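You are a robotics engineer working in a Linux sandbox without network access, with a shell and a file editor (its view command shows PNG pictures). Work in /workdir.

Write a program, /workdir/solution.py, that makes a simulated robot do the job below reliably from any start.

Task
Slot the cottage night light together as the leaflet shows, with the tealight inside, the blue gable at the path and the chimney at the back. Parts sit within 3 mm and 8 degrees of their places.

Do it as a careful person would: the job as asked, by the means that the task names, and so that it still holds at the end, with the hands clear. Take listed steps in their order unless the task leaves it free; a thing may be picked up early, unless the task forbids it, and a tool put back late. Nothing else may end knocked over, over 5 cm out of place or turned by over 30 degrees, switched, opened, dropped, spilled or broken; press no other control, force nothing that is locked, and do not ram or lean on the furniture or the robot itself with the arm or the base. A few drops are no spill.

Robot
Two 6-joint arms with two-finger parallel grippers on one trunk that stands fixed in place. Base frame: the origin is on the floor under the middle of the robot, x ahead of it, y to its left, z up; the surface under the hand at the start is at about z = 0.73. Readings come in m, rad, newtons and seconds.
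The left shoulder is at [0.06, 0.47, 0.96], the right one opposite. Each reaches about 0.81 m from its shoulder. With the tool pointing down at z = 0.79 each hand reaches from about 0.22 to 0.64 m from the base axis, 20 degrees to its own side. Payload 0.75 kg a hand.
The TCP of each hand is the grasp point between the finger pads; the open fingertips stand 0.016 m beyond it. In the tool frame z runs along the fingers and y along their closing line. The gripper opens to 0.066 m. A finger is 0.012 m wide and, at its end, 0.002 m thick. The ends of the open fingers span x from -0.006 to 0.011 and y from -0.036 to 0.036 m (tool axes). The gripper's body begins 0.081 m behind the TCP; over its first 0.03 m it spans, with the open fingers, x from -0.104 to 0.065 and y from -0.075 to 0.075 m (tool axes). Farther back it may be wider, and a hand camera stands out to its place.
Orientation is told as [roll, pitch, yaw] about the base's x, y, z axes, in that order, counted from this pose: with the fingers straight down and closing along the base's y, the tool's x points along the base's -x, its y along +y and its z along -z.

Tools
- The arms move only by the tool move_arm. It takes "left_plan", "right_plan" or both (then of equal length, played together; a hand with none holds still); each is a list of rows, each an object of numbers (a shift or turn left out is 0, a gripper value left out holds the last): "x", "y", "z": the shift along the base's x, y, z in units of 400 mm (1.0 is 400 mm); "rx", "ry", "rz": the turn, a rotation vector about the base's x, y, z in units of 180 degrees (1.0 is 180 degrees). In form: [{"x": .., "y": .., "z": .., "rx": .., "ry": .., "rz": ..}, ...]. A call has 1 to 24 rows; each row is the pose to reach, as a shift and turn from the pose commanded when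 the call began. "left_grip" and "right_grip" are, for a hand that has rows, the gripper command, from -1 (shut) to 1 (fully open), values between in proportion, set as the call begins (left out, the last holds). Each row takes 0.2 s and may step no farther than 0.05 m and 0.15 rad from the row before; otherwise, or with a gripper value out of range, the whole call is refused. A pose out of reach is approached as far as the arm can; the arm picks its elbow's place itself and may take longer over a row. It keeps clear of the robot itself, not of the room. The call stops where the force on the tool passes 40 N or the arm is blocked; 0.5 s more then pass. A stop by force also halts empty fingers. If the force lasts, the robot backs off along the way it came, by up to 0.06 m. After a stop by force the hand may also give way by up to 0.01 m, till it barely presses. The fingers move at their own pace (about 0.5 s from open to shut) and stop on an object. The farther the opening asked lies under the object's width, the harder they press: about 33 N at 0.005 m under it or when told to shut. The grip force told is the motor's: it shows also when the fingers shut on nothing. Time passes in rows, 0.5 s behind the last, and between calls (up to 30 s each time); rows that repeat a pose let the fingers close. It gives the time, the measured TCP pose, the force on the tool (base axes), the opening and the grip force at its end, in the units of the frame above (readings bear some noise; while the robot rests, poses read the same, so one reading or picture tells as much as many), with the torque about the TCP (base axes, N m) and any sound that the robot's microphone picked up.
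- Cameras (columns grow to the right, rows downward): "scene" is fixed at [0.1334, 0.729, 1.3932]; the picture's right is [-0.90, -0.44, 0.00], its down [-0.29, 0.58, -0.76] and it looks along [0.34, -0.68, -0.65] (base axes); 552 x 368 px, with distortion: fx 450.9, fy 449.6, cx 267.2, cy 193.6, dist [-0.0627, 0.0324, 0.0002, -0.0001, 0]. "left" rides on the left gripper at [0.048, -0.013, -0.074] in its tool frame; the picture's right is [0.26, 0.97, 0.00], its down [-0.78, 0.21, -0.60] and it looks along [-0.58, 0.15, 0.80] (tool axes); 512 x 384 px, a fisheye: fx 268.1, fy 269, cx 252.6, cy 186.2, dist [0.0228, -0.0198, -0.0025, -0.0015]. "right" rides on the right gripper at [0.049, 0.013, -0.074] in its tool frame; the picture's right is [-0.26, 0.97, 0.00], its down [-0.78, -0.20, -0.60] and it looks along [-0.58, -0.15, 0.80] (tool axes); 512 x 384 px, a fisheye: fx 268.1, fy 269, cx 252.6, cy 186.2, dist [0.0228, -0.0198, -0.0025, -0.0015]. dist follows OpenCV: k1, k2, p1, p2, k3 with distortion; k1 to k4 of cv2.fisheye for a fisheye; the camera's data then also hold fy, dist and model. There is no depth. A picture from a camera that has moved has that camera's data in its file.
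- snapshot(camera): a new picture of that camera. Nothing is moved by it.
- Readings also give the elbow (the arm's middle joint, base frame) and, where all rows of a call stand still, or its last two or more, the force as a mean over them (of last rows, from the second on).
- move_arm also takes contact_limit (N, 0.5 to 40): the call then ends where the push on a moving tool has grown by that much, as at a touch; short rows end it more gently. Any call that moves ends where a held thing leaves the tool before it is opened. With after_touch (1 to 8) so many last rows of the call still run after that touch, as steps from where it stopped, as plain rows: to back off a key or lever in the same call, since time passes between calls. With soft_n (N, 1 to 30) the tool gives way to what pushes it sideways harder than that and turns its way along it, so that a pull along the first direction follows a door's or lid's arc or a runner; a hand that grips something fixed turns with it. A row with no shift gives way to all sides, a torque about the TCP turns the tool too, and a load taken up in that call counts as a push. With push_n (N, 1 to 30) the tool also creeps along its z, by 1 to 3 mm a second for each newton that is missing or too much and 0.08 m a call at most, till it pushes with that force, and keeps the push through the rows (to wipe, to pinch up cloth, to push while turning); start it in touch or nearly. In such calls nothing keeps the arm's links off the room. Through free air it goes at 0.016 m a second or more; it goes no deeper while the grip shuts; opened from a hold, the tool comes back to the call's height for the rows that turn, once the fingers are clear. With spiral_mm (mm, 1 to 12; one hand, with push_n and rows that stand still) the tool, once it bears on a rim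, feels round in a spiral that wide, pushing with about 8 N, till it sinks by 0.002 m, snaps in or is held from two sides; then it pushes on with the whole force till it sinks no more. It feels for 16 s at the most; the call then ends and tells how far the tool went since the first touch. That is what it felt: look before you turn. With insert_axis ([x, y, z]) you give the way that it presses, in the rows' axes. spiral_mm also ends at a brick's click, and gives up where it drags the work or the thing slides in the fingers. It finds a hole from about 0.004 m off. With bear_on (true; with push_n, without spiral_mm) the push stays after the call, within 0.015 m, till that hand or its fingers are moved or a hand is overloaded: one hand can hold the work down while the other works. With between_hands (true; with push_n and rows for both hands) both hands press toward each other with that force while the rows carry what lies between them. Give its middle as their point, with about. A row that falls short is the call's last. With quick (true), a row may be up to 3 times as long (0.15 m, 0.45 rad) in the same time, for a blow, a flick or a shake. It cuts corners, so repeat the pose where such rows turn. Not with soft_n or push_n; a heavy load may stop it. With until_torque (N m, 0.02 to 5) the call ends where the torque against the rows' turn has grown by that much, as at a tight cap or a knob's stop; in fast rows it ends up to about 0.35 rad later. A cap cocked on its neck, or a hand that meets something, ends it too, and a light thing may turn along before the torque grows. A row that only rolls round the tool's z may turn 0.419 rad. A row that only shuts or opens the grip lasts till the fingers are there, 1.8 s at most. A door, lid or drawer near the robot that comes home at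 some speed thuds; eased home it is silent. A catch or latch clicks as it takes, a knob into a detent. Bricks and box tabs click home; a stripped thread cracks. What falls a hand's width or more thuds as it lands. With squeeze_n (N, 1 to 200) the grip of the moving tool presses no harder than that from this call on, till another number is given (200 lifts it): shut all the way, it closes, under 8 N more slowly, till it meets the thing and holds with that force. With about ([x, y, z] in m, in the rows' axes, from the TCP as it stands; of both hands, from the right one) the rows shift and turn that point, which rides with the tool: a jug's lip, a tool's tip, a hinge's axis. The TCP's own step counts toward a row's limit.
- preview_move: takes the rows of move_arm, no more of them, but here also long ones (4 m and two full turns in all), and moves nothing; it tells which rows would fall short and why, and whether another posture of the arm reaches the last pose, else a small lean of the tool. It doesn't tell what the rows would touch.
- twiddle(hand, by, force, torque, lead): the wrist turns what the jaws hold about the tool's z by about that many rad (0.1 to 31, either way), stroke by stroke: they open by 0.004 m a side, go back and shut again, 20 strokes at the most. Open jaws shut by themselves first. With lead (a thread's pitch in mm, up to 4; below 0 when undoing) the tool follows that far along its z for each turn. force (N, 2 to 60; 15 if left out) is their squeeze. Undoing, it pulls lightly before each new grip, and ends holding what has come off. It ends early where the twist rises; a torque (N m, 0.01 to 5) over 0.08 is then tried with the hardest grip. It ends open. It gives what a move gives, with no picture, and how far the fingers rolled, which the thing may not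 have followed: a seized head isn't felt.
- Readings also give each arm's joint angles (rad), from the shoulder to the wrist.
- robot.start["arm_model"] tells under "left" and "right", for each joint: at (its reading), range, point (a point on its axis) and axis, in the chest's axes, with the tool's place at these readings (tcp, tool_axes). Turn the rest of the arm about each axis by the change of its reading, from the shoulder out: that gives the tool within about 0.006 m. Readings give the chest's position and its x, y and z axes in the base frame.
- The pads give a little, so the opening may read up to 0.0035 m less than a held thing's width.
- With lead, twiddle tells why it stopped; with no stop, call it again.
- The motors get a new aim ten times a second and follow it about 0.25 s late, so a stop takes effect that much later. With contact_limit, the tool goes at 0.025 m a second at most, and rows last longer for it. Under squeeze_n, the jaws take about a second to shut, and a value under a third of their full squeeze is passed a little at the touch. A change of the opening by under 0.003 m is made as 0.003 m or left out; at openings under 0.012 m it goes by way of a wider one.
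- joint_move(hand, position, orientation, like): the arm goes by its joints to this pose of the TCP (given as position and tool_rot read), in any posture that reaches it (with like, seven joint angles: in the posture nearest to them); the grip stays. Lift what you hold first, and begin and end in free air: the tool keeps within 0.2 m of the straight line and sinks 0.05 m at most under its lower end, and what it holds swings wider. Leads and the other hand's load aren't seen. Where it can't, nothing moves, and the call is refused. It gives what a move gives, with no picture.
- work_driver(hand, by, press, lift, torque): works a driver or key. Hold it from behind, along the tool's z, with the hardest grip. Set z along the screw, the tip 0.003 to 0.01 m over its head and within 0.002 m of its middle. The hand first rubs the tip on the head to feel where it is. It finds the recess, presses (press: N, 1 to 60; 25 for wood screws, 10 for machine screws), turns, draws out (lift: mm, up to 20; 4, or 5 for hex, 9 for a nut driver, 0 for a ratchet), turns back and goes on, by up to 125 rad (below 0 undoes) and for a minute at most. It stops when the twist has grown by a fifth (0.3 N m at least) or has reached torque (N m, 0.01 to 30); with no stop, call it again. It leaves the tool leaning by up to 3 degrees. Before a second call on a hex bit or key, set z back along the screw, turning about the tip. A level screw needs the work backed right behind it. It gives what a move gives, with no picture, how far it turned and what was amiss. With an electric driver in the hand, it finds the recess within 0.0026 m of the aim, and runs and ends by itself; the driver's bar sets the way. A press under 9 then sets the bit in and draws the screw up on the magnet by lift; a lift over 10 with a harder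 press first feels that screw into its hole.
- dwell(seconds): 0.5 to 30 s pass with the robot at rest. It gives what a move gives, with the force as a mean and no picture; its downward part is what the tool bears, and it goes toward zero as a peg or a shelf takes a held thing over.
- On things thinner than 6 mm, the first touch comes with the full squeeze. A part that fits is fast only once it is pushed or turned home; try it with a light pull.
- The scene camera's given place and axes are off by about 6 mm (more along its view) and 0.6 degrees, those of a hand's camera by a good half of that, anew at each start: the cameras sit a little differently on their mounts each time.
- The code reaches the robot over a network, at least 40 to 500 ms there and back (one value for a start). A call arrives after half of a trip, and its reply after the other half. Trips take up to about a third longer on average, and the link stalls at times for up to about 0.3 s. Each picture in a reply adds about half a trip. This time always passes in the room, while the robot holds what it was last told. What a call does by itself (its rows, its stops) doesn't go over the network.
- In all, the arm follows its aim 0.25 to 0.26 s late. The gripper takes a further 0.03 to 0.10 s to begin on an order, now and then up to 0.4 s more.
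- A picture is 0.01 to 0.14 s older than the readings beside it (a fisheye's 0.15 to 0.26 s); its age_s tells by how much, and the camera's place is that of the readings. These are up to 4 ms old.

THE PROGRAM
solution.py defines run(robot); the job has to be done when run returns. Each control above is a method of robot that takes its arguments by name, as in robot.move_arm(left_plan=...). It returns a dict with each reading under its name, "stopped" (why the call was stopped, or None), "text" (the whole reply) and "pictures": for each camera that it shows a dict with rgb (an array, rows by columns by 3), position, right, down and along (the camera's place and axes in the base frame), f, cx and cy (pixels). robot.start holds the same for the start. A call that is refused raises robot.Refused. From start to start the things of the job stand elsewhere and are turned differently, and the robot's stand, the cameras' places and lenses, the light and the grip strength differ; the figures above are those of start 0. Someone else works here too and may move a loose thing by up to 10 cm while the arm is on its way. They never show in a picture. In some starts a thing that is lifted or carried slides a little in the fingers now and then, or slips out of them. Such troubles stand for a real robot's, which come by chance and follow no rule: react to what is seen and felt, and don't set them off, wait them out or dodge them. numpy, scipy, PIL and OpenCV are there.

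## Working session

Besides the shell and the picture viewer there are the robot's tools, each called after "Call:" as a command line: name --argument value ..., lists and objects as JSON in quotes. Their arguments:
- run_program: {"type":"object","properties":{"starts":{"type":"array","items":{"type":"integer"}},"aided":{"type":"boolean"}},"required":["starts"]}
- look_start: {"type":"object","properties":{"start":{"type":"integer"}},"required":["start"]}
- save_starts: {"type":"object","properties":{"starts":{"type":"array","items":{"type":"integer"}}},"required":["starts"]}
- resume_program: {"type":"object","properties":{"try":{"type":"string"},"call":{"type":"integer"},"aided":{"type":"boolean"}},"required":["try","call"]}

Start 0 reads:
time_s: 0.0
left_position: [0.3402, 0.0939, 1.0359]
left_tool_rot: [0.014, 0.009, -0.006]
left_contact_force: [-0.1, 0.0, -0.4]
left_wrist_torque: [0.01, 0.0, 0.0]
left_opening: 0.0661
left_grasp_force: 0.0
left_joint angles: [0.93, 0.407, 0.0, 1.086, 0.0, 1.667, 0.925]
left_elbow: [0.1641, 0.3309, 1.2121]
right_position: [0.4184, -0.2359, 0.9715]
right_tool_rot: [-0.009, 0.01, 0.002]
right_contact_force: [-0.7, 0.0, -0.6]
right_wrist_torque: [0.01, 0.02, -0.02]
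right_opening: 0.0661
right_grasp_force: 0.1
right_joint angles: [0.579, 0.271, 0.0, 1.508, -0.002, 1.377, 0.578]
right_elbow: [0.1751, -0.3951, 1.233]
chest position: [-0.0002, 0.0001, 0.9601]
chest axes: [[1.0, -0.0004, 0.0], [0.0004, 1.0, 0.0], [0.0, 0.0, 1.0]]
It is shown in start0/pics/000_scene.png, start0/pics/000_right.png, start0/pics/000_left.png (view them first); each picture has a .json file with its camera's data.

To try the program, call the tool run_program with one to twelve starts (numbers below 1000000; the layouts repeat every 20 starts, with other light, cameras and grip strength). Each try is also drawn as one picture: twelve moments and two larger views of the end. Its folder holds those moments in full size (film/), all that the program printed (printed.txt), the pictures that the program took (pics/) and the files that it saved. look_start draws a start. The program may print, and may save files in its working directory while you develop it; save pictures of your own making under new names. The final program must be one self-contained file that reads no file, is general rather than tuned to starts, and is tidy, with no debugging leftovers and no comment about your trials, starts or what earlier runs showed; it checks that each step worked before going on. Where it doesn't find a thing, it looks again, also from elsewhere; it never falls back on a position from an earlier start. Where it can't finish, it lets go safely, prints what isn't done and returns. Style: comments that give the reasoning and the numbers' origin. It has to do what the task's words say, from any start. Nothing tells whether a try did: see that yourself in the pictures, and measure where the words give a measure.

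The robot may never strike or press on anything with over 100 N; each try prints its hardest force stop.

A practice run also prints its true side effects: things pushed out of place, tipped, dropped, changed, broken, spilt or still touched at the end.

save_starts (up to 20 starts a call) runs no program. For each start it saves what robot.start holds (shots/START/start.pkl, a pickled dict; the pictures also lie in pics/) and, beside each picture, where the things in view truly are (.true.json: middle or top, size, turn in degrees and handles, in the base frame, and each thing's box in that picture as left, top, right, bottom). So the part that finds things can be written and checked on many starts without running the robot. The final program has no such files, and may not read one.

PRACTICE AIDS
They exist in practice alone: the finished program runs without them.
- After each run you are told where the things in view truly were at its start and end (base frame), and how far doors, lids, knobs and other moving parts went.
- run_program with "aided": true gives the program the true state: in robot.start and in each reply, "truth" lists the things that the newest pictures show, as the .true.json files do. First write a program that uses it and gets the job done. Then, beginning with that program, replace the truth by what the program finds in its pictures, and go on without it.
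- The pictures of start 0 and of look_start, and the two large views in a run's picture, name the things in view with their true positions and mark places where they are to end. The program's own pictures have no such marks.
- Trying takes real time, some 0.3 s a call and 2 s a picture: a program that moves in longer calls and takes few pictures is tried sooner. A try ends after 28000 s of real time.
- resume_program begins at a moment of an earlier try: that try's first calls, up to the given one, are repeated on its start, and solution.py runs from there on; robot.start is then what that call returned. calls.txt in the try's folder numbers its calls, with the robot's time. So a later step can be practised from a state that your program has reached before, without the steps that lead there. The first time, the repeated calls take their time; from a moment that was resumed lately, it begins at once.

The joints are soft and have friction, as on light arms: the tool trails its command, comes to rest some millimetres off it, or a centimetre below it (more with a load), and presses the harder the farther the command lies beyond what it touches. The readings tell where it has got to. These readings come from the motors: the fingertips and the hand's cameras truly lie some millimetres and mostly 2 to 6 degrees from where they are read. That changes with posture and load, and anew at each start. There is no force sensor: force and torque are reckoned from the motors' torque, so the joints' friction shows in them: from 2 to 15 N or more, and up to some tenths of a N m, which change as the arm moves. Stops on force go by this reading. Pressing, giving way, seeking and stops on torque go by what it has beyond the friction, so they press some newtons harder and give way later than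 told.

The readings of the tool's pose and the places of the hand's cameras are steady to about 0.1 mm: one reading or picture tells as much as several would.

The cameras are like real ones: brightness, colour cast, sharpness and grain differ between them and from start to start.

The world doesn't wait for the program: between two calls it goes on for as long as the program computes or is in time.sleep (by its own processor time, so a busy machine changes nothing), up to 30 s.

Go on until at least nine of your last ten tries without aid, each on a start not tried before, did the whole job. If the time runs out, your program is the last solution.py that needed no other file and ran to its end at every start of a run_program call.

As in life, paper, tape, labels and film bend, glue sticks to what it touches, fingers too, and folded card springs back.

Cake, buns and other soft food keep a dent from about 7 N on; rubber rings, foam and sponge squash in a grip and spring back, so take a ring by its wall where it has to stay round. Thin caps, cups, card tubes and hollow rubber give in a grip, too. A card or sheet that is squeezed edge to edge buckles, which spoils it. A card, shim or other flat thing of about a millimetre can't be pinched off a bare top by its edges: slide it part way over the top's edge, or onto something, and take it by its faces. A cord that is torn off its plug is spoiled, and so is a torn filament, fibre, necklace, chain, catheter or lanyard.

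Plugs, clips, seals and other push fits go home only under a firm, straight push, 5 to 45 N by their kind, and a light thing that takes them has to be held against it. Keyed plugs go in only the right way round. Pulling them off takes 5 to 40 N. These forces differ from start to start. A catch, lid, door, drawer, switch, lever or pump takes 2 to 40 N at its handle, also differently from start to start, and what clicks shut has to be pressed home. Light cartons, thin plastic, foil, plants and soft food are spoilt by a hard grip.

```bash
cd /workdir; ls -laR . | head -50; cat start0/pics/*.json; nproc; free -g; python3 -V
```

```text
.:
total 16
drwxr-xr-x  4 agent agent 4096 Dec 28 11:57 .
drwxr-xr-x 22 root  root  4096 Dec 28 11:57 ..
drwxr-xr-x  2 agent agent 4096 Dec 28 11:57 pics
drwxr-xr-x  3 agent agent 4096 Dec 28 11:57 start0

./pics:
total 8
drwxr-xr-x 2 agent agent 4096 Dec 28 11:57 .
drwxr-xr-x 4 agent agent 4096 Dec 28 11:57 ..

./start0:
total 12
drwxr-xr-x 3 agent agent 4096 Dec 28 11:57 .
drwxr-xr-x 4 agent agent 4096 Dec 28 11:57 ..
drwxr-xr-x 2 agent agent 4096 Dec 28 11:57 pics

./start0/pics:
total 904
drwxr-xr-x 2 agent agent   4096 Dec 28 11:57 .
drwxr-xr-x 3 agent agent   4096 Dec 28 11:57 ..
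-rw-r--r-- 1 agent agent    276 Jan  1  1970 000_left.json
-rw-r--r-- 1 agent agent 297350 Jan  1  1970 000_left.png
-rw-r--r-- 1 agent agent    275 Jan  1  1970 000_right.json
-rw-r--r-- 1 agent agent 256049 Jan  1  1970 000_right.png
-rw-r--r-- 1 agent agent    274 Jan  1  1970 000_scene.json
-rw-r--r-- 1 agent agent 347927 Jan  1  1970 000_scene.png
{"position": [0.2913, 0.0799, 1.1103], "right": [-0.2514, 0.9678, 0.0154], "down": [0.7822, 0.1938, 0.5921], "along": [0.5701, 0.1609, -0.8057], "f": 268.1, "cx": 252.6, "cy": 186.2, "fy": 269.0, "dist": [0.0228, -0.0198, -0.0025, -0.0015], "model": "fisheye", "age_s": 0.252}{"position": [0.3712, -0.2219, 1.0461], "right": [0.2538, 0.9672, -0.012], "down": [0.7828, -0.198, 0.59], "along": [0.5683, -0.1591, -0.8073], "f": 268.1, "cx": 252.6, "cy": 186.2, "fy": 269.0, "dist": [0.0228, -0.0198, -0.0025, -0.0015], "model": "fisheye", "age_s": 0.248}{"position": [0.1334, 0.729, 1.3932], "right": [-0.8962, -0.4437, 0.0], "down": [-0.289, 0.5838, -0.7587], "along": [0.3366, -0.68, -0.6514], "f": 450.9, "cx": 267.2, "cy": 193.6, "fy": 449.6, "dist": [-0.0627, 0.0324, 0.0002, -0.0001, 0], "model": "radial", "age_s": 0.118}2
               total        used        free      shared  buff/cache   available
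Mem:               3           0           3           0           0           3
Swap:              0           0           0
Python 3.13.15
```

View /workdir/start0/pics/000_scene.png

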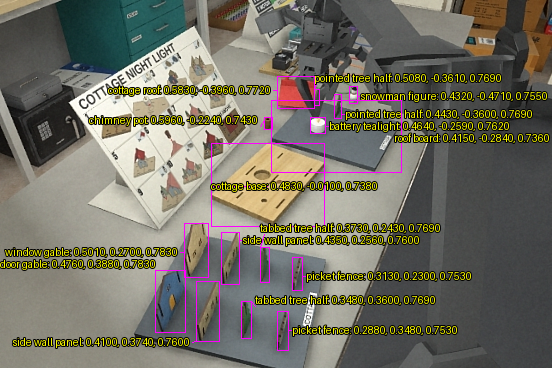

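View /workdir/start0/pics/000_right.png

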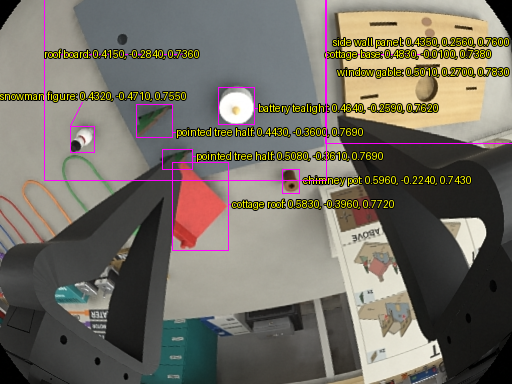

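View /workdir/start0/pics/000_left.png

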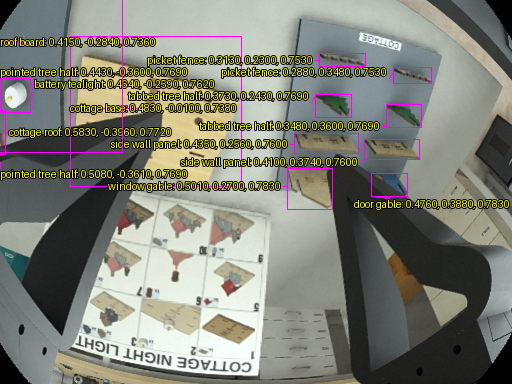

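Call:
save_starts --starts '[0,1,2,3,4,5,6,7,8,9,10,11,12,13,14,15,16,17,18,19]'

```text
shots/0: start.pkl, pics/000_scene.true.json, pics/000_right.true.json, pics/000_left.true.json
shots/1: start.pkl, pics/000_scene.true.json, pics/000_right.true.json, pics/000_left.true.json
shots/2: start.pkl, pics/000_scene.true.json, pics/000_right.true.json, pics/000_left.true.json
shots/3: start.pkl, pics/000_scene.true.json, pics/000_right.true.json, pics/000_left.true.json
shots/4: start.pkl, pics/000_scene.true.json, pics/000_right.true.json, pics/000_left.true.json
shots/5: start.pkl, pics/000_scene.true.json, pics/000_right.true.json, pics/000_left.true.json
shots/6: start.pkl, pics/000_scene.true.json, pics/000_right.true.json, pics/000_left.true.json
shots/7: start.pkl, pics/000_scene.true.json, pics/000_right.true.json, pics/000_left.true.json
shots/8: start.pkl, pics/000_scene.true.json, pics/000_right.true.json, pics/000_left.true.json
shots/9: start.pkl, pics/000_scene.true.json, pics/000_right.true.json, pics/000_left.true.json
shots/10: start.pkl, pics/000_scene.true.json, pics/000_right.true.json, pics/000_left.true.json
shots/11: start.pkl, pics/000_scene.true.json, pics/000_right.true.json, pics/000_left.true.json
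shots/12: start.pkl, pics/000_scene.true.json, pics/000_right.true.json, pics/000_left.true.json
shots/13: start.pkl, pics/000_scene.true.json, pics/000_right.true.json, pics/000_left.true.json
shots/14: start.pkl, pics/000_scene.true.json, pics/000_right.true.json, pics/000_left.true.json
shots/15: start.pkl, pics/000_scene.true.json, pics/000_right.true.json, pics/000_left.true.json
shots/16: start.pkl, pics/000_scene.true.json, pics/000_right.true.json, pics/000_left.true.json
shots/17: start.pkl, pics/000_scene.true.json, pics/000_right.true.json, pics/000_left.true.json
shots/18: start.pkl, pics/000_scene.true.json, pics/000_right.true.json, pics/000_left.true.json
shots/19: start.pkl, pics/000_scene.true.json, pics/000_right.true.json, pics/000_left.true.json
```

Call:
look_start --start 1

```text
time_s: 0.0
left_position: [0.3276, 0.1326, 1.0129]
left_tool_rot: [0.012, 0.009, -0.005]
left_contact_force: [-1.0, -0.6, 0.4]
left_wrist_torque: [-0.02, 0.0, 0.02]
left_opening: 0.0659
left_grasp_force: 0.0
left_joint angles: [0.901, 0.258, 0.0, 1.386, 0.0, 1.513, 0.895]
left_elbow: [0.144, 0.3648, 1.2351]
right_position: [0.3741, -0.1838, 0.9865]
right_tool_rot: [-0.011, 0.011, 0.004]
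right_contact_force: [-0.7, 0.4, 0.3]
right_wrist_torque: [-0.01, 0.01, 0.0]
right_opening: 0.0659
right_grasp_force: 0.0
right_joint angles: [0.738, 0.251, 0.0, 1.485, 0.0, 1.421, 0.735]
right_elbow: [0.158, -0.3808, 1.2358]
chest position: [-0.0001, -0.0001, 0.96]
chest axes: [[1.0, -0.0004, 0.0], [0.0004, 1.0, 0.0], [0.0, 0.0, 1.0]]
pictures: runs/002_start1/pics/000_scene.png, runs/002_start1/pics/000_right.png, runs/002_start1/pics/000_left.png
```

```bash
cd /workdir; ls shots/0 shots/0/pics; cat shots/0/pics/000_scene.true.json; echo; python3 -c "
import pickle
d=pickle.load(open('shots/0/start.pkl','rb'))
for k,v in d.items():
    if k!='pictures': print(k,':',v)
for k,v in d['pictures'].items(): print(k,{a:b for a,b in v.items() if a!='rgb'})
"; pip list 2>/dev/null; which gcc g++ cc
```

```text
shots/0:
pics
start.pkl

shots/0/pics:
000_left.json
000_left.png
000_left.true.json
000_right.json
000_right.png
000_right.true.json
000_scene.json
000_scene.png
000_scene.true.json
{"time_s": 0.0, "things": [{"name": "cottage base", "centre": [0.483, -0.01, 0.738], "size": [0.24, 0.16, 0.016], "yaw": -95.0, "tilt": 0, "foot_top_z": [0.73, 0.746], "box": [211, 143, 324, 226]}, {"name": "door gable", "centre": [0.476, 0.388, 0.783], "size": [0.092, 0.004, 0.097], "yaw": -78.0, "tilt": 2, "foot_top_z": [0.734, 0.832], "box": [155, 270, 185, 332]}, {"name": "side wall panel", "centre": [0.41, 0.374, 0.76], "size": [0.088, 0.004, 0.052], "yaw": -78.0, "tilt": 0, "foot_top_z": [0.734, 0.786], "box": [196, 281, 219, 341]}, {"name": "tabbed tree half", "centre": [0.348, 0.36, 0.769], "size": [0.048, 0.004, 0.069], "yaw": -78.0, "tilt": 2, "foot_top_z": [0.734, 0.804], "box": [241, 301, 251, 338]}, {"name": "picket fence", "centre": [0.288, 0.348, 0.753], "size": [0.059, 0.004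, 0.038], "yaw": -78.0, "tilt": 0, "foot_top_z": [0.734, 0.771], "box": [277, 311, 288, 350]}, {"name": "window gable", "centre": [0.501, 0.27, 0.783], "size": [0.092, 0.004, 0.097], "yaw": -78.0, "tilt": 2, "foot_top_z": [0.734, 0.832], "box": [184, 223, 208, 277]}, {"name": "side wall panel", "centre": [0.435, 0.256, 0.76], "size": [0.088, 0.004, 0.052], "yaw": -78.0, "tilt": 0, "foot_top_z": [0.734, 0.786], "box": [221, 232, 239, 284]}, {"name": "tabbed tree half", "centre": [0.373, 0.243, 0.769], "size": [0.048, 0.004, 0.069], "yaw": -78.0, "tilt": 2, "foot_top_z": [0.734, 0.804], "box": [260, 247, 269, 282]}, {"name": "picket fence", "centre": [0.313, 0.23, 0.753], "size": [0.059, 0.004, 0.038], "yaw": -78.0, "tilt": 0, "foot_top_z": [0.734, 0.771], "box": [292, 257, 302, 290]}, {"name": "pointed tree half", "centre": [0.443, -0.36, 0.769], "size": [0.048, 0.004, 0.071], "yaw": -91.0, "tilt": 0, "foot_top_z": [0.734, 0.805], "box": [334, 94, 341, 118]}, {"name": "pointed tree half", "centre": [0.508, -0.361, 0.769], "size": [0.048, 0.004, 0.071], "yaw": -91.0, "tilt": 0, "foot_top_z": [0.734, 0.805], "box": [314, 89, 319, 105]}, {"name": "battery tealight", "centre": [0.464, -0.259, 0.762], "size": [0.038, 0.038, 0.041], "yaw": -98.0, "tilt": 0, "foot_top_z": [0.742, 0.783], "box": [310, 117, 325, 133]}, {"name": "cottage roof", "centre": [0.583, -0.396, 0.772], "size": [0.112, 0.1, 0.073], "yaw": -73.0, "tilt": 6, "foot_top_z": [0.73, 0.814], "box": [277, 76, 314, 108]}, {"name": "chimney pot", "centre": [0.596, -0.224, 0.743], "size": [0.021, 0.021, 0.027], "yaw": 88.0, "tilt": 0, "foot_top_z": [0.73, 0.757], "box": [264, 117, 272, 129]}, {"name": "snowman figure", "centre": [0.432, -0.471, 0.755], "size": [0.022, 0.022, 0.051], "yaw": -146.0, "tilt": 0, "foot_top_z":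 [0.73, 0.781], "box": [349, 86, 357, 103]}, {"name": "roof board", "centre": [0.415, -0.284, 0.736], "size": [0.24, 0.28, 0.012], "yaw": -91.0, "tilt": 0, "foot_top_z": [0.73, 0.742], "box": [271, 100, 401, 172]}]}
stopped : None
text : time_s: 0.0
left_position: [0.3402, 0.0939, 1.0359]
left_tool_rot: [0.014, 0.009, -0.006]
left_contact_force: [-0.1, 0.0, -0.4]
left_wrist_torque: [0.01, 0.0, 0.0]
left_opening: 0.0661
left_grasp_force: 0.0
left_joint angles: [0.93, 0.407, 0.0, 1.086, 0.0, 1.667, 0.925]
left_elbow: [0.1641, 0.3309, 1.2121]
right_position: [0.4184, -0.2359, 0.9715]
right_tool_rot: [-0.009, 0.01, 0.002]
right_contact_force: [-0.7, 0.0, -0.6]
right_wrist_torque: [0.01, 0.02, -0.02]
right_opening: 0.0661
right_grasp_force: 0.1
right_joint angles: [0.579, 0.271, 0.0, 1.508, -0.002, 1.377, 0.578]
right_elbow: [0.1751, -0.3951, 1.233]
chest position: [-0.0002, 0.0001, 0.9601]
chest axes: [[1.0, -0.0004, 0.0], [0.0004, 1.0, 0.0], [0.0, 0.0, 1.0]]
time_s : 0.0
left_position : [0.3402, 0.0939, 1.0359]
left_tool_rot : [0.014, 0.009, -0.006]
left_contact_force : [-0.1, 0.0, -0.4]
left_wrist_torque : [0.01, 0.0, 0.0]
left_opening : 0.0661
left_grasp_force : 0.0
left_joint angles : [0.93, 0.407, 0.0, 1.086, 0.0, 1.667, 0.925]
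left_elbow : [0.1641, 0.3309, 1.2121]
right_position : [0.4184, -0.2359, 0.9715]
right_tool_rot : [-0.009, 0.01, 0.002]
right_contact_force : [-0.7, 0.0, -0.6]
right_wrist_torque : [0.01, 0.02, -0.02]
right_opening : 0.0661
right_grasp_force : 0.1
right_joint angles : [0.579, 0.271, 0.0, 1.508, -0.002, 1.377, 0.578]
right_elbow : [0.1751, -0.3951, 1.233]
chest position : [-0.0002, 0.0001, 0.9601]
chest axes : [[1.0, -0.0004, 0.0], [0.0004, 1.0, 0.0], [0.0, 0.0, 1.0]]
arm_model : {'left': {'at': [0.93096, 0.40614, 0.0, 1.08612, -0.00035, 1.66609, 0.92555], 'range': [[-3.05433, 3.05433], [-1.81514, 1.22173], [0.0, 0.0], [0.03491, 3.10669], [-3.05433, 3.05433], [-1.8326, 2.19911], [-3.05433, 3.05433]], 'point': [[0.06, 0.47, -0.048], [0.06, 0.47, 0.0], [0.06, 0.47, 0.0], [0.1634, 0.331, 0.2521], [0.2825, 0.1711, 0.2677], [0.342, 0.0911, 0.2756], [0.3409, 0.0925, 0.1708]], 'axis': [[0.0, 0.0, -1.0], [0.8022, 0.597, 0.0], [0.0, 0.0, 0.0], [0.8022, 0.597, 0.0], [-0.5952, 0.7998, -0.0784], [0.8022, 0.597, 0.0004], [0.0098, -0.0138, 0.9999]], 'slides': [False, False, False, False, False, False, False], 'tcp': [0.3401, 0.0938, 0.0759], 'tool_axes': [[-0.9999, 0.0047, 0.009], [0.0048, 0.9999, 0.0137], [-0.009, 0.0138, -0.9999]]}, 'right': {'at': [0.57997, 0.27122, 0.0, 1.50744, -0.0014, 1.37794, 0.57701], 'range': [[-3.05433, 3.05433], [-1.81514, 1.22173], [0.0, 0.0], [0.03491, 3.10669], [-3.05433, 3.05433], [-1.8326, 2.19911], [-3.05433, 3.05433]], 'point': [[0.06, -0.47, -0.0481], [0.06, -0.47, 0.0], [0.06, -0.47, 0.0], [0.1752, -0.3945, 0.2731], [0.3389, -0.2873, 0.2318], [0.4208, -0.2336, 0.2111], [0.4195, -0.2346, 0.1064]], 'axis': [[0.0, 0.0, 1.0], [-0.548, 0.8365, 0.0], [0.0, 0.0, 0.0], [-0.548, 0.8365, 0.0], [0.8184, 0.5362, -0.2065], [-0.5483, 0.8363, -0.0014], [-0.0118,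 -0.0094, -0.9999]], 'slides': [False, False, False, False, False, False, False], 'tcp': [0.4185, -0.2355, 0.0114], 'tool_axes': [[-0.9999, -0.0025, 0.011], [-0.0026, 1.0, -0.0094], [-0.011, -0.0094, -0.9999]]}}
scene {'position': array([0.1334, 0.729 , 1.3932]), 'right': array([-0.8962, -0.4437,  0.    ]), 'down': array([-0.289 ,  0.5838, -0.7587]), 'along': array([ 0.3366, -0.68  , -0.6514]), 'f': 450.9, 'cx': 267.2, 'cy': 193.6, 'fy': 449.6, 'dist': array([-0.0627,  0.0324,  0.0002, -0.0001,  0.    ]), 'model': 'radial', 'age_s': 0.118}
right {'position': array([ 0.3712, -0.2219,  1.0461]), 'right': array([ 0.2538,  0.9672, -0.012 ]), 'down': array([ 0.7828, -0.198 ,  0.59  ]), 'along': array([ 0.5683, -0.1591, -0.8073]), 'f': 268.1, 'cx': 252.6, 'cy': 186.2, 'fy': 269.0, 'dist': array([ 0.0228, -0.0198, -0.0025, -0.0015]), 'model': 'fisheye', 'age_s': 0.248}
left {'position': array([0.2913, 0.0799, 1.1103]), 'right': array([-0.2514,  0.9678,  0.0154]), 'down': array([0.7822, 0.1938, 0.5921]), 'along': array([ 0.5701,  0.1609, -0.8057]), 'f': 268.1, 'cx': 252.6, 'cy': 186.2, 'fy': 269.0, 'dist': array([ 0.0228, -0.0198, -0.0025, -0.0015]), 'model': 'fisheye', 'age_s': 0.252}which: no gcc in (/usr/local/sbin:/usr/local/bin:/usr/sbin:/usr/bin:/sbin:/bin)
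which: no g++ in (/usr/local/sbin:/usr/local/bin:/usr/sbin:/usr/bin:/sbin:/bin)
which: no cc in (/usr/local/sbin:/usr/local/bin:/usr/sbin:/usr/bin:/sbin:/bin)
```

```bash
cd /workdir; mkdir -p v; python3 -c "
from PIL import Image
im=Image.open('shots/0/pics/000_scene.png'); im.resize((1656,1104),Image.LANCZOS).save('v/a.png')
im=Image.open('shots/0/pics/000_left.png').rotate(180); im.resize((1536,1152),Image.LANCZOS).save('v/b.png')
"
```

```text
(no output)
```

View /workdir/v/a.png

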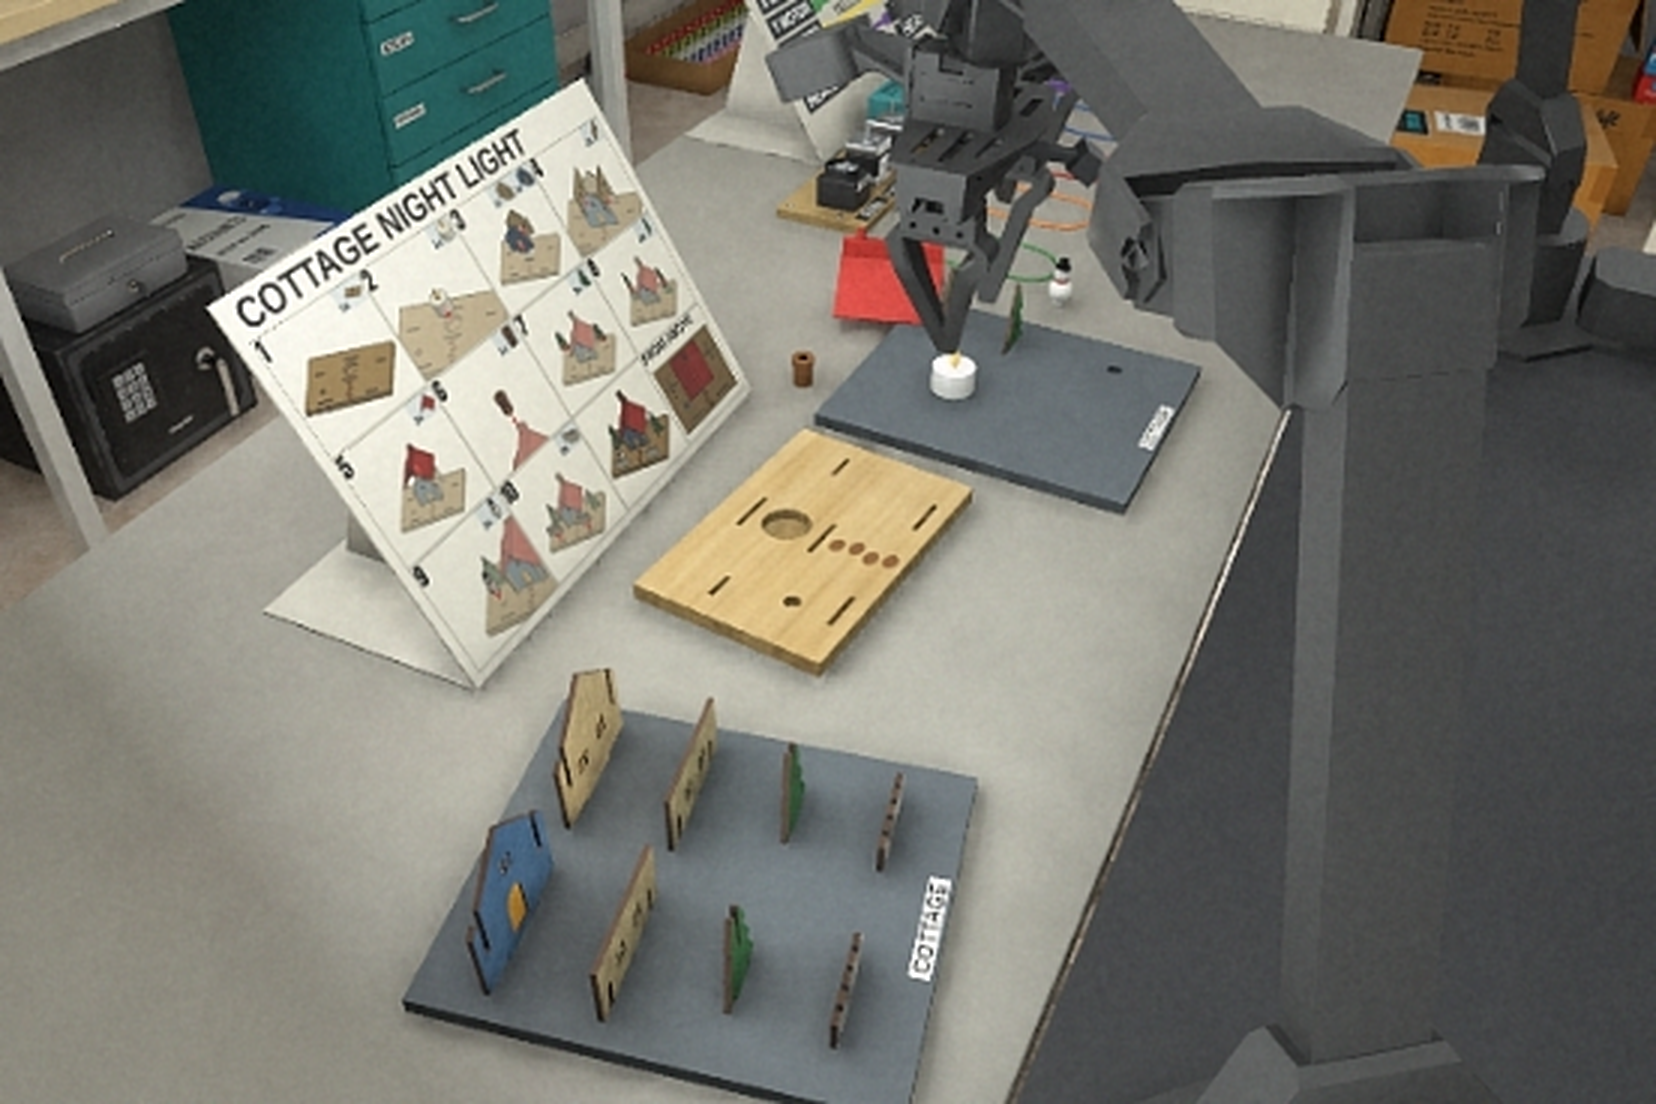

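View /workdir/v/b.png

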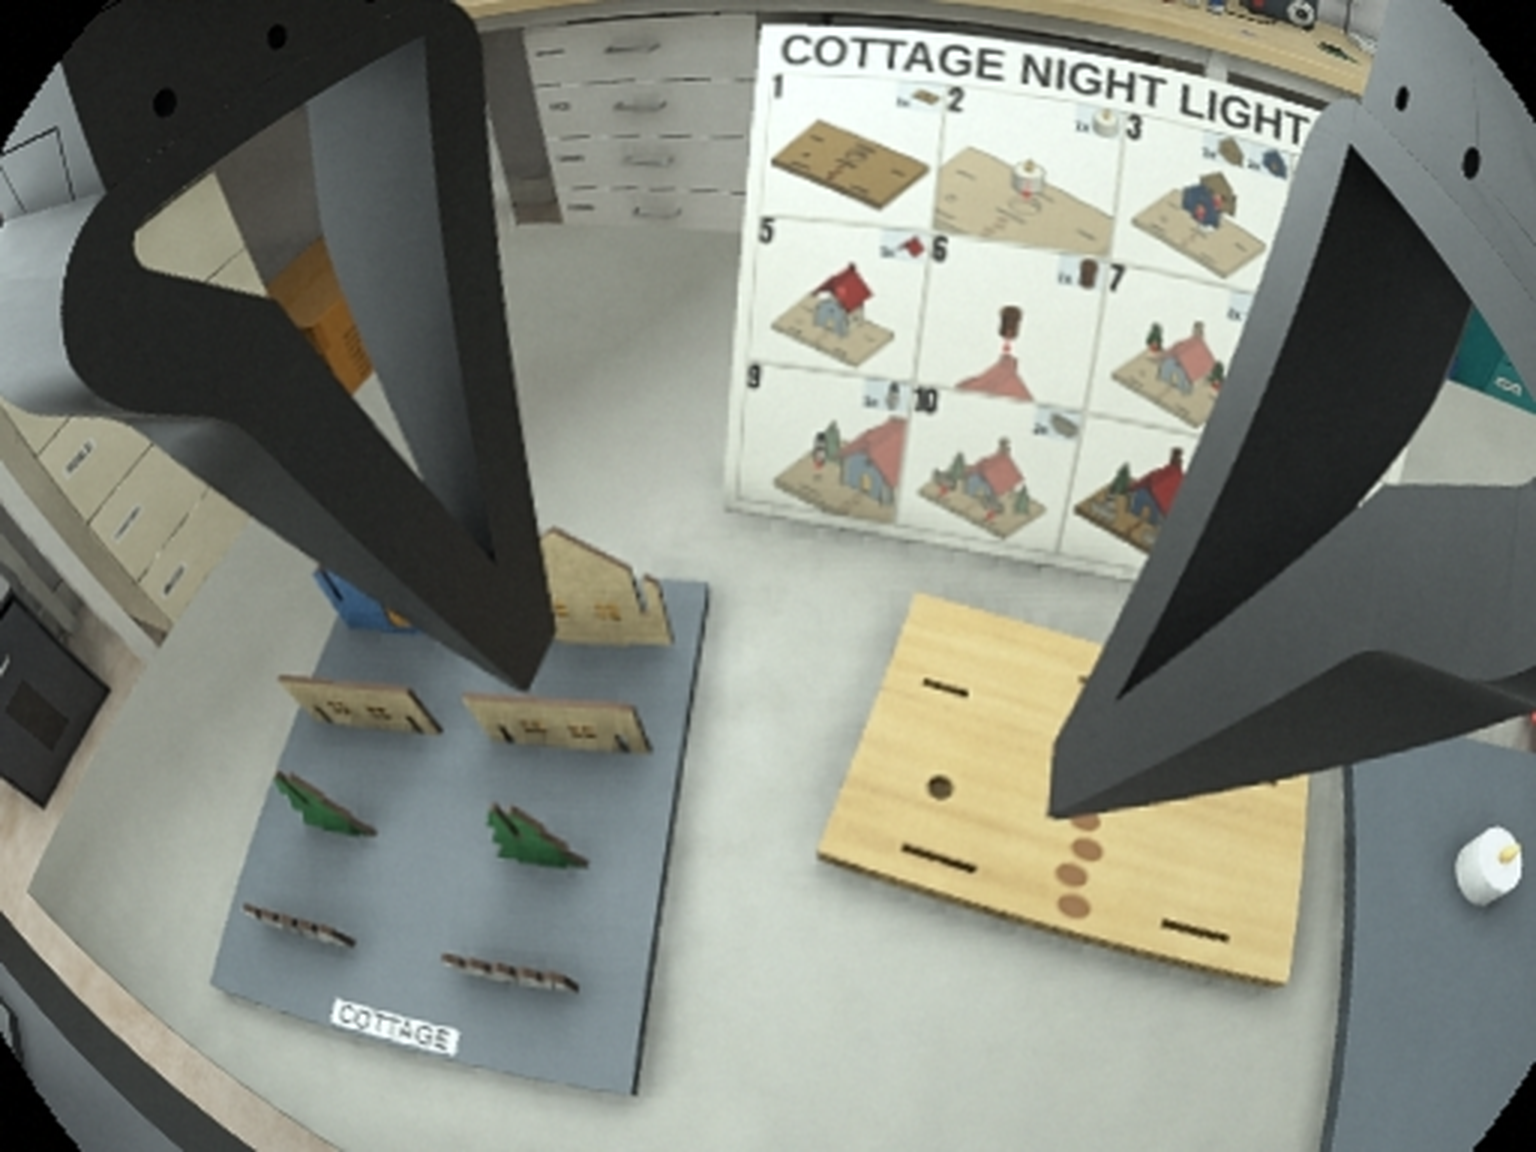

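```bash
cd /workdir; python3 -c "
from PIL import Image
for k in range(2):
    W=Image.new('RGB',(552*3,368*4))
    for i in range(10):
        W.paste(Image.open(f'shots/{k*10+i}/pics/000_scene.png'),((i%3)*552,(i//3)*368))
    W.save(f'v/all{k}.png')
import json
for s in range(20):
    th={}
    for c in ['scene','left','right']:
        for t in json.load(open(f'shots/{s}/pics/000_{c}.true.json'))['things']:
            th[(t['name'],tuple(t['centre']))]=t
    print('--',s)
    for k,t in sorted(th.items()): 
      if s<4: print(t['name'],t['centre'],t['size'],t['yaw'],t['tilt'],t['foot_top_z'],{a:b for a,b in t.items() if a not in('name','centre','size','yaw','tilt','foot_top_z','box')})
      elif t['name'] in ('cottage base','roof board','cottage roof','chimney pot','snowman figure','battery tealight','door gable'): print('  ',t['name'],t['centre'],t['yaw'],t['tilt'],t['foot_top_z'])
"
```

```text
-- 0
battery tealight [0.464, -0.259, 0.762] [0.038, 0.038, 0.041] -98.0 0 [0.742, 0.783] {}
chimney pot [0.596, -0.224, 0.743] [0.021, 0.021, 0.027] 88.0 0 [0.73, 0.757] {}
cottage base [0.483, -0.01, 0.738] [0.24, 0.16, 0.016] -95.0 0 [0.73, 0.746] {}
cottage roof [0.583, -0.396, 0.772] [0.112, 0.1, 0.073] -73.0 6 [0.73, 0.814] {}
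door gable [0.476, 0.388, 0.783] [0.092, 0.004, 0.097] -78.0 2 [0.734, 0.832] {}
picket fence [0.288, 0.348, 0.753] [0.059, 0.004, 0.038] -78.0 0 [0.734, 0.771] {}
picket fence [0.313, 0.23, 0.753] [0.059, 0.004, 0.038] -78.0 0 [0.734, 0.771] {}
pointed tree half [0.443, -0.36, 0.769] [0.048, 0.004, 0.071] -91.0 0 [0.734, 0.805] {}
pointed tree half [0.508, -0.361, 0.769] [0.048, 0.004, 0.071] -91.0 0 [0.734, 0.805] {}
roof board [0.415, -0.284, 0.736] [0.24, 0.28, 0.012] -91.0 0 [0.73, 0.742] {}
side wall panel [0.41, 0.374, 0.76] [0.088, 0.004, 0.052] -78.0 0 [0.734, 0.786] {}
side wall panel [0.435, 0.256, 0.76] [0.088, 0.004, 0.052] -78.0 0 [0.734, 0.786] {}
snowman figure [0.432, -0.471, 0.755] [0.022, 0.022, 0.051] -146.0 0 [0.73, 0.781] {}
tabbed tree half [0.348, 0.36, 0.769] [0.048, 0.004, 0.069] -78.0 2 [0.734, 0.804] {}
tabbed tree half [0.373, 0.243, 0.769] [0.048, 0.004, 0.069] -78.0 2 [0.734, 0.804] {}
window gable [0.501, 0.27, 0.783] [0.092, 0.004, 0.097] -78.0 2 [0.734, 0.832] {}
-- 1
battery tealight [0.403, -0.161, 0.762] [0.038, 0.038, 0.041] -107.0 0 [0.742, 0.783] {}
chimney pot [0.321, -0.267, 0.755] [0.021, 0.021, 0.027] 133.0 0 [0.742, 0.769] {}
cottage base [0.491, 0.024, 0.738] [0.24, 0.16, 0.016] -91.0 0 [0.73, 0.746] {}
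cottage roof [0.516, -0.187, 0.772] [0.112, 0.1, 0.073] 84.0 6 [0.73, 0.814] {}
door gable [0.554, 0.367, 0.783] [0.092, 0.004, 0.097] -90.0 2 [0.734, 0.832] {}
picket fence [0.362, 0.248, 0.753] [0.059, 0.004, 0.038] -90.0 0 [0.734, 0.771] {}
picket fence [0.362, 0.368, 0.753] [0.059, 0.004, 0.038] -90.0 0 [0.734, 0.771] {}
pointed tree half [0.474, -0.351, 0.769] [0.048, 0.004, 0.071] -89.0 0 [0.734, 0.805] {}
pointed tree half [0.539, -0.35, 0.769] [0.048, 0.004, 0.071] -89.0 0 [0.734, 0.805] {}
roof board [0.443, -0.277, 0.736] [0.24, 0.28, 0.012] -89.0 0 [0.73, 0.742] {}
side wall panel [0.487, 0.248, 0.76] [0.088, 0.004, 0.052] -90.0 0 [0.734, 0.786] {}
side wall panel [0.487, 0.368, 0.76] [0.088, 0.004, 0.052] -90.0 0 [0.734, 0.786] {}
snowman figure [0.459, -0.501, 0.755] [0.022, 0.022, 0.051] 132.0 0 [0.73, 0.781] {}
tabbed tree half [0.423, 0.248, 0.769] [0.048, 0.004, 0.069] -90.0 2 [0.734, 0.804] {}
tabbed tree half [0.424, 0.368, 0.769] [0.048, 0.004, 0.069] -90.0 2 [0.734, 0.804] {}
window gable [0.554, 0.247, 0.783] [0.092, 0.004, 0.097] -90.0 2 [0.734, 0.832] {}
-- 2
battery tealight [0.316, -0.272, 0.762] [0.038, 0.038, 0.041] 110.0 0 [0.742, 0.783] {}
chimney pot [0.432, -0.474, 0.739] [0.021, 0.021, 0.027] -1.0 86 [0.725, 0.754] {}
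cottage base [0.464, -0.017, 0.738] [0.24, 0.16, 0.016] -68.0 0 [0.73, 0.746] {}
cottage roof [0.623, -0.376, 0.772] [0.112, 0.1, 0.073] 51.0 6 [0.73, 0.814] {}
door gable [0.564, 0.386, 0.783] [0.092, 0.004, 0.097] -85.0 2 [0.734, 0.832] {}
picket fence [0.373, 0.37, 0.753] [0.059, 0.004, 0.038] -85.0 0 [0.734, 0.771] {}
picket fence [0.383, 0.25, 0.753] [0.059, 0.004, 0.038] -85.0 0 [0.734, 0.771] {}
pointed tree half [0.469, -0.397, 0.769] [0.048, 0.004, 0.071] -80.0 0 [0.734, 0.805] {}
pointed tree half [0.533, -0.386, 0.769] [0.048, 0.004, 0.071] -80.0 0 [0.734, 0.805] {}
side wall panel [0.498, 0.38, 0.76] [0.088, 0.004, 0.052] -85.0 0 [0.734, 0.786] {}
side wall panel [0.508, 0.26, 0.76] [0.088, 0.004, 0.052] -85.0 0 [0.734, 0.786] {}
snowman figure [0.371, -0.415, 0.759] [0.022, 0.022, 0.051] -80.0 0 [0.734, 0.785] {}
tabbed tree half [0.434, 0.375, 0.769] [0.048, 0.004, 0.069] -85.0 2 [0.734, 0.804] {}
tabbed tree half [0.444, 0.255, 0.769] [0.048, 0.004, 0.069] -85.0 2 [0.734, 0.804] {}
wall board [0.473, 0.318, 0.736] [0.24, 0.28, 0.012] -85.0 0 [0.73, 0.742] {}
window gable [0.574, 0.266, 0.783] [0.092, 0.004, 0.097] -85.0 2 [0.734, 0.832] {}
-- 3
battery tealight [0.32, -0.281, 0.762] [0.038, 0.038, 0.041] -21.0 0 [0.742, 0.783] {}
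chimney pot [0.309, -0.486, 0.743] [0.021, 0.021, 0.027] 54.0 0 [0.73, 0.757] {}
cottage base [0.481, -0.006, 0.738] [0.24, 0.16, 0.016] -91.0 0 [0.73, 0.746] {}
cottage roof [0.427, -0.264, 0.778] [0.112, 0.1, 0.073] 12.0 0 [0.742, 0.815] {}
door gable [0.481, 0.316, 0.783] [0.092, 0.004, 0.097] -92.0 2 [0.734, 0.832] {}
picket fence [0.285, 0.204, 0.753] [0.059, 0.004, 0.038] -92.0 0 [0.734, 0.771] {}
picket fence [0.29, 0.324, 0.753] [0.059, 0.004, 0.038] -92.0 0 [0.734, 0.771] {}
pointed tree half [0.405, -0.405, 0.769] [0.048, 0.004, 0.071] -94.0 0 [0.734, 0.805] {}
pointed tree half [0.47, -0.409, 0.769] [0.048, 0.004, 0.071] -94.0 0 [0.734, 0.805] {}
roof board [0.38, -0.328, 0.736] [0.24, 0.28, 0.012] -94.0 0 [0.73, 0.742] {}
side wall panel [0.41, 0.199, 0.76] [0.088, 0.004, 0.052] -92.0 0 [0.734, 0.786] {}
side wall panel [0.415, 0.319, 0.76] [0.088, 0.004, 0.052] -92.0 0 [0.734, 0.786] {}
snowman figure [0.399, -0.476, 0.755] [0.022, 0.022, 0.051] 84.0 0 [0.73, 0.781] {}
tabbed tree half [0.346, 0.202, 0.769] [0.048, 0.004, 0.069] -92.0 2 [0.734, 0.804] {}
tabbed tree half [0.351, 0.321, 0.769] [0.048, 0.004, 0.069] -92.0 2 [0.734, 0.804] {}
window gable [0.477, 0.196, 0.783] [0.092, 0.004, 0.097] -92.0 2 [0.734, 0.832] {}
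-- 4
   battery tealight [0.303, -0.116, 0.762] -14.0 0 [0.742, 0.783]
   chimney pot [0.444, -0.387, 0.743] -58.0 0 [0.73, 0.757]
   cottage base [0.415, 0.079, 0.738] -79.0 0 [0.73, 0.746]
   cottage roof [0.465, -0.183, 0.778] -95.0 0 [0.742, 0.815]
   door gable [0.518, 0.418, 0.783] -88.0 2 [0.734, 0.832]
   snowman figure [0.639, -0.17, 0.755] -108.0 0 [0.73, 0.781]
-- 5
   battery tealight [0.293, -0.209, 0.762] -88.0 0 [0.742, 0.783]
   chimney pot [0.416, -0.278, 0.755] -140.0 0 [0.742, 0.769]
   cottage base [0.423, 0.029, 0.738] -90.0 0 [0.73, 0.746]
   cottage roof [0.44, -0.185, 0.778] -2.0 0 [0.742, 0.815]
   door gable [0.473, 0.377, 0.783] -88.0 2 [0.734, 0.832]
   snowman figure [0.482, -0.462, 0.755] -128.0 0 [0.73, 0.781]
-- 6
   battery tealight [0.353, -0.153, 0.756] 62.0 27 [0.726, 0.786]
   chimney pot [0.617, -0.059, 0.743] -107.0 0 [0.73, 0.757]
   cottage base [0.474, 0.018, 0.738] -83.0 0 [0.73, 0.746]
   cottage roof [0.497, -0.191, 0.778] -11.0 0 [0.742, 0.815]
   door gable [0.564, 0.356, 0.783] -96.0 2 [0.734, 0.832]
   snowman figure [0.373, -0.466, 0.755] 127.0 0 [0.73, 0.781]
-- 7
   battery tealight [0.352, -0.154, 0.762] -116.0 0 [0.742, 0.783]
   chimney pot [0.364, -0.227, 0.755] -42.0 0 [0.742, 0.769]
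   cottage base [0.418, 0.105, 0.738] -90.0 0 [0.73, 0.746]
   cottage roof [0.471, -0.164, 0.778] -94.0 0 [0.742, 0.815]
   door gable [0.52, 0.464, 0.783] -90.0 2 [0.734, 0.832]
   roof board [0.408, -0.205, 0.736] -94.0 0 [0.73, 0.742]
   snowman figure [0.53, -0.048, 0.755] -165.0 0 [0.73, 0.781]
-- 8
   battery tealight [0.376, -0.104, 0.75] 101.0 0 [0.73, 0.771]
   chimney pot [0.357, -0.153, 0.739] -176.0 86 [0.725, 0.754]
   cottage base [0.527, 0.037, 0.738] -97.0 0 [0.73, 0.746]
   cottage roof [0.512, -0.21, 0.778] 134.0 0 [0.742, 0.815]
   door gable [0.555, 0.37, 0.783] -89.0 2 [0.734, 0.832]
   roof board [0.445, -0.299, 0.736] -87.0 0 [0.73, 0.742]
   snowman figure [0.748, -0.386, 0.755] 20.0 0 [0.73, 0.781]
-- 9
   battery tealight [0.327, -0.081, 0.75] 140.0 0 [0.73, 0.771]
   chimney pot [0.475, -0.369, 0.743] -22.0 0 [0.73, 0.757]
   cottage base [0.423, 0.048, 0.738] -177.0 0 [0.73, 0.746]
   cottage roof [0.448, -0.123, 0.778] 18.0 0 [0.742, 0.815]
   door gable [0.498, 0.402, 0.783] -103.0 2 [0.734, 0.832]
   snowman figure [0.401, -0.422, 0.755] 30.0 0 [0.73, 0.781]
-- 10
   battery tealight [0.366, -0.195, 0.756] 67.0 27 [0.727, 0.785]
   chimney pot [0.399, -0.512, 0.743] -113.0 0 [0.73, 0.757]
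   cottage base [0.432, -0.017, 0.738] 12.0 0 [0.73, 0.746]
   cottage roof [0.52, -0.264, 0.772] -96.0 6 [0.73, 0.814]
   door gable [0.495, 0.313, 0.783] -96.0 2 [0.734, 0.832]
   roof board [0.409, -0.338, 0.736] -97.0 0 [0.73, 0.742]
   snowman figure [0.487, -0.52, 0.755] -156.0 0 [0.73, 0.781]
-- 11
   battery tealight [0.407, -0.054, 0.75] 57.0 0 [0.73, 0.771]
   chimney pot [0.312, -0.18, 0.755] 17.0 0 [0.742, 0.769]
   cottage base [0.41, 0.124, 0.738] 15.0 0 [0.73, 0.746]
   cottage roof [0.486, -0.15, 0.778] -90.0 0 [0.742, 0.815]
   door gable [0.493, 0.484, 0.783] -85.0 2 [0.734, 0.832]
   snowman figure [0.528, -0.027, 0.755] 150.0 0 [0.73, 0.781]
-- 12
   battery tealight [0.304, -0.068, 0.75] -21.0 0 [0.73, 0.771]
   chimney pot [0.571, -0.327, 0.743] -34.0 0 [0.73, 0.757]
   cottage base [0.481, 0.078, 0.738] -93.0 0 [0.73, 0.746]
   cottage roof [0.338, -0.283, 0.778] 104.0 0 [0.742, 0.815]
   door gable [0.469, 0.424, 0.783] -84.0 2 [0.734, 0.832]
   roof board [0.415, -0.24, 0.736] -90.0 0 [0.73, 0.742]
   snowman figure [0.391, -0.422, 0.755] -61.0 0 [0.73, 0.781]
-- 13
   battery tealight [0.357, -0.204, 0.762] -165.0 0 [0.742, 0.783]
   chimney pot [0.565, -0.359, 0.755] 155.0 0 [0.742, 0.769]
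   cottage base [0.493, 0.015, 0.738] 77.0 0 [0.73, 0.746]
   cottage roof [0.543, -0.257, 0.778] -20.0 0 [0.742, 0.815]
   door gable [0.552, 0.363, 0.783] -93.0 2 [0.734, 0.832]
   snowman figure [0.314, -0.02, 0.755] -165.0 0 [0.73, 0.781]
-- 14
   battery tealight [0.305, -0.237, 0.762] -160.0 0 [0.742, 0.783]
   chimney pot [0.337, -0.085, 0.743] -125.0 0 [0.73, 0.757]
   cottage base [0.486, 0.044, 0.738] -93.0 0 [0.73, 0.746]
   cottage roof [0.475, -0.187, 0.778] 17.0 0 [0.742, 0.815]
   door gable [0.486, 0.427, 0.783] -89.0 2 [0.734, 0.832]
   snowman figure [0.574, -0.392, 0.755] 180.0 0 [0.73, 0.781]
-- 15
   battery tealight [0.362, -0.126, 0.75] -79.0 0 [0.73, 0.771]
   chimney pot [0.341, -0.218, 0.755] 104.0 0 [0.742, 0.769]
   cottage base [0.494, 0.028, 0.738] -92.0 0 [0.73, 0.746]
   cottage roof [0.472, -0.197, 0.778] -59.0 0 [0.742, 0.815]
   door gable [0.536, 0.365, 0.783] -87.0 2 [0.734, 0.832]
   snowman figure [0.529, -0.457, 0.755] 78.0 0 [0.73, 0.781]
-- 16
   battery tealight [0.358, -0.067, 0.75] 123.0 0 [0.73, 0.771]
   chimney pot [0.533, -0.128, 0.743] -129.0 0 [0.73, 0.757]
   cottage base [0.493, 0.033, 0.738] -91.0 0 [0.73, 0.746]
   cottage roof [0.528, -0.214, 0.778] -98.0 0 [0.742, 0.815]
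   door gable [0.555, 0.429, 0.783] -84.0 2 [0.734, 0.832]
   snowman figure [0.291, -0.072, 0.755] -153.0 0 [0.73, 0.781]
-- 17
   battery tealight [0.275, -0.31, 0.762] 110.0 0 [0.742, 0.783]
   chimney pot [0.323, -0.447, 0.755] -27.0 0 [0.742, 0.769]
   cottage base [0.406, -0.021, 0.738] 102.0 0 [0.73, 0.746]
   cottage roof [0.459, -0.268, 0.772] 81.0 6 [0.73, 0.814]
   door gable [0.468, 0.331, 0.783] -88.0 2 [0.734, 0.832]
   roof board [0.376, -0.364, 0.736] -89.0 0 [0.73, 0.742]
   snowman figure [0.333, -0.197, 0.755] -88.0 0 [0.73, 0.781]
-- 18
   battery tealight [0.39, -0.195, 0.762] -90.0 0 [0.742, 0.783]
   chimney pot [0.523, -0.451, 0.743] -164.0 0 [0.73, 0.757]
   cottage base [0.461, 0.015, 0.738] -156.0 0 [0.73, 0.746]
   cottage roof [0.418, -0.298, 0.778] -160.0 0 [0.742, 0.815]
   door gable [0.54, 0.371, 0.783] -91.0 2 [0.734, 0.832]
   roof board [0.481, -0.287, 0.736] -90.0 0 [0.73, 0.742]
   snowman figure [0.411, -0.509, 0.755] -43.0 0 [0.73, 0.781]
-- 19
   battery tealight [0.406, -0.175, 0.762] 28.0 0 [0.742, 0.783]
   chimney pot [0.459, -0.399, 0.743] -135.0 0 [0.73, 0.757]
   cottage base [0.477, 0.09, 0.738] -91.0 0 [0.73, 0.746]
   cottage roof [0.512, -0.143, 0.772] 102.0 6 [0.73, 0.814]
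   door gable [0.506, 0.42, 0.783] -94.0 2 [0.734, 0.832]
   snowman figure [0.49, -0.479, 0.755] 2.0 0 [0.73, 0.781]
```

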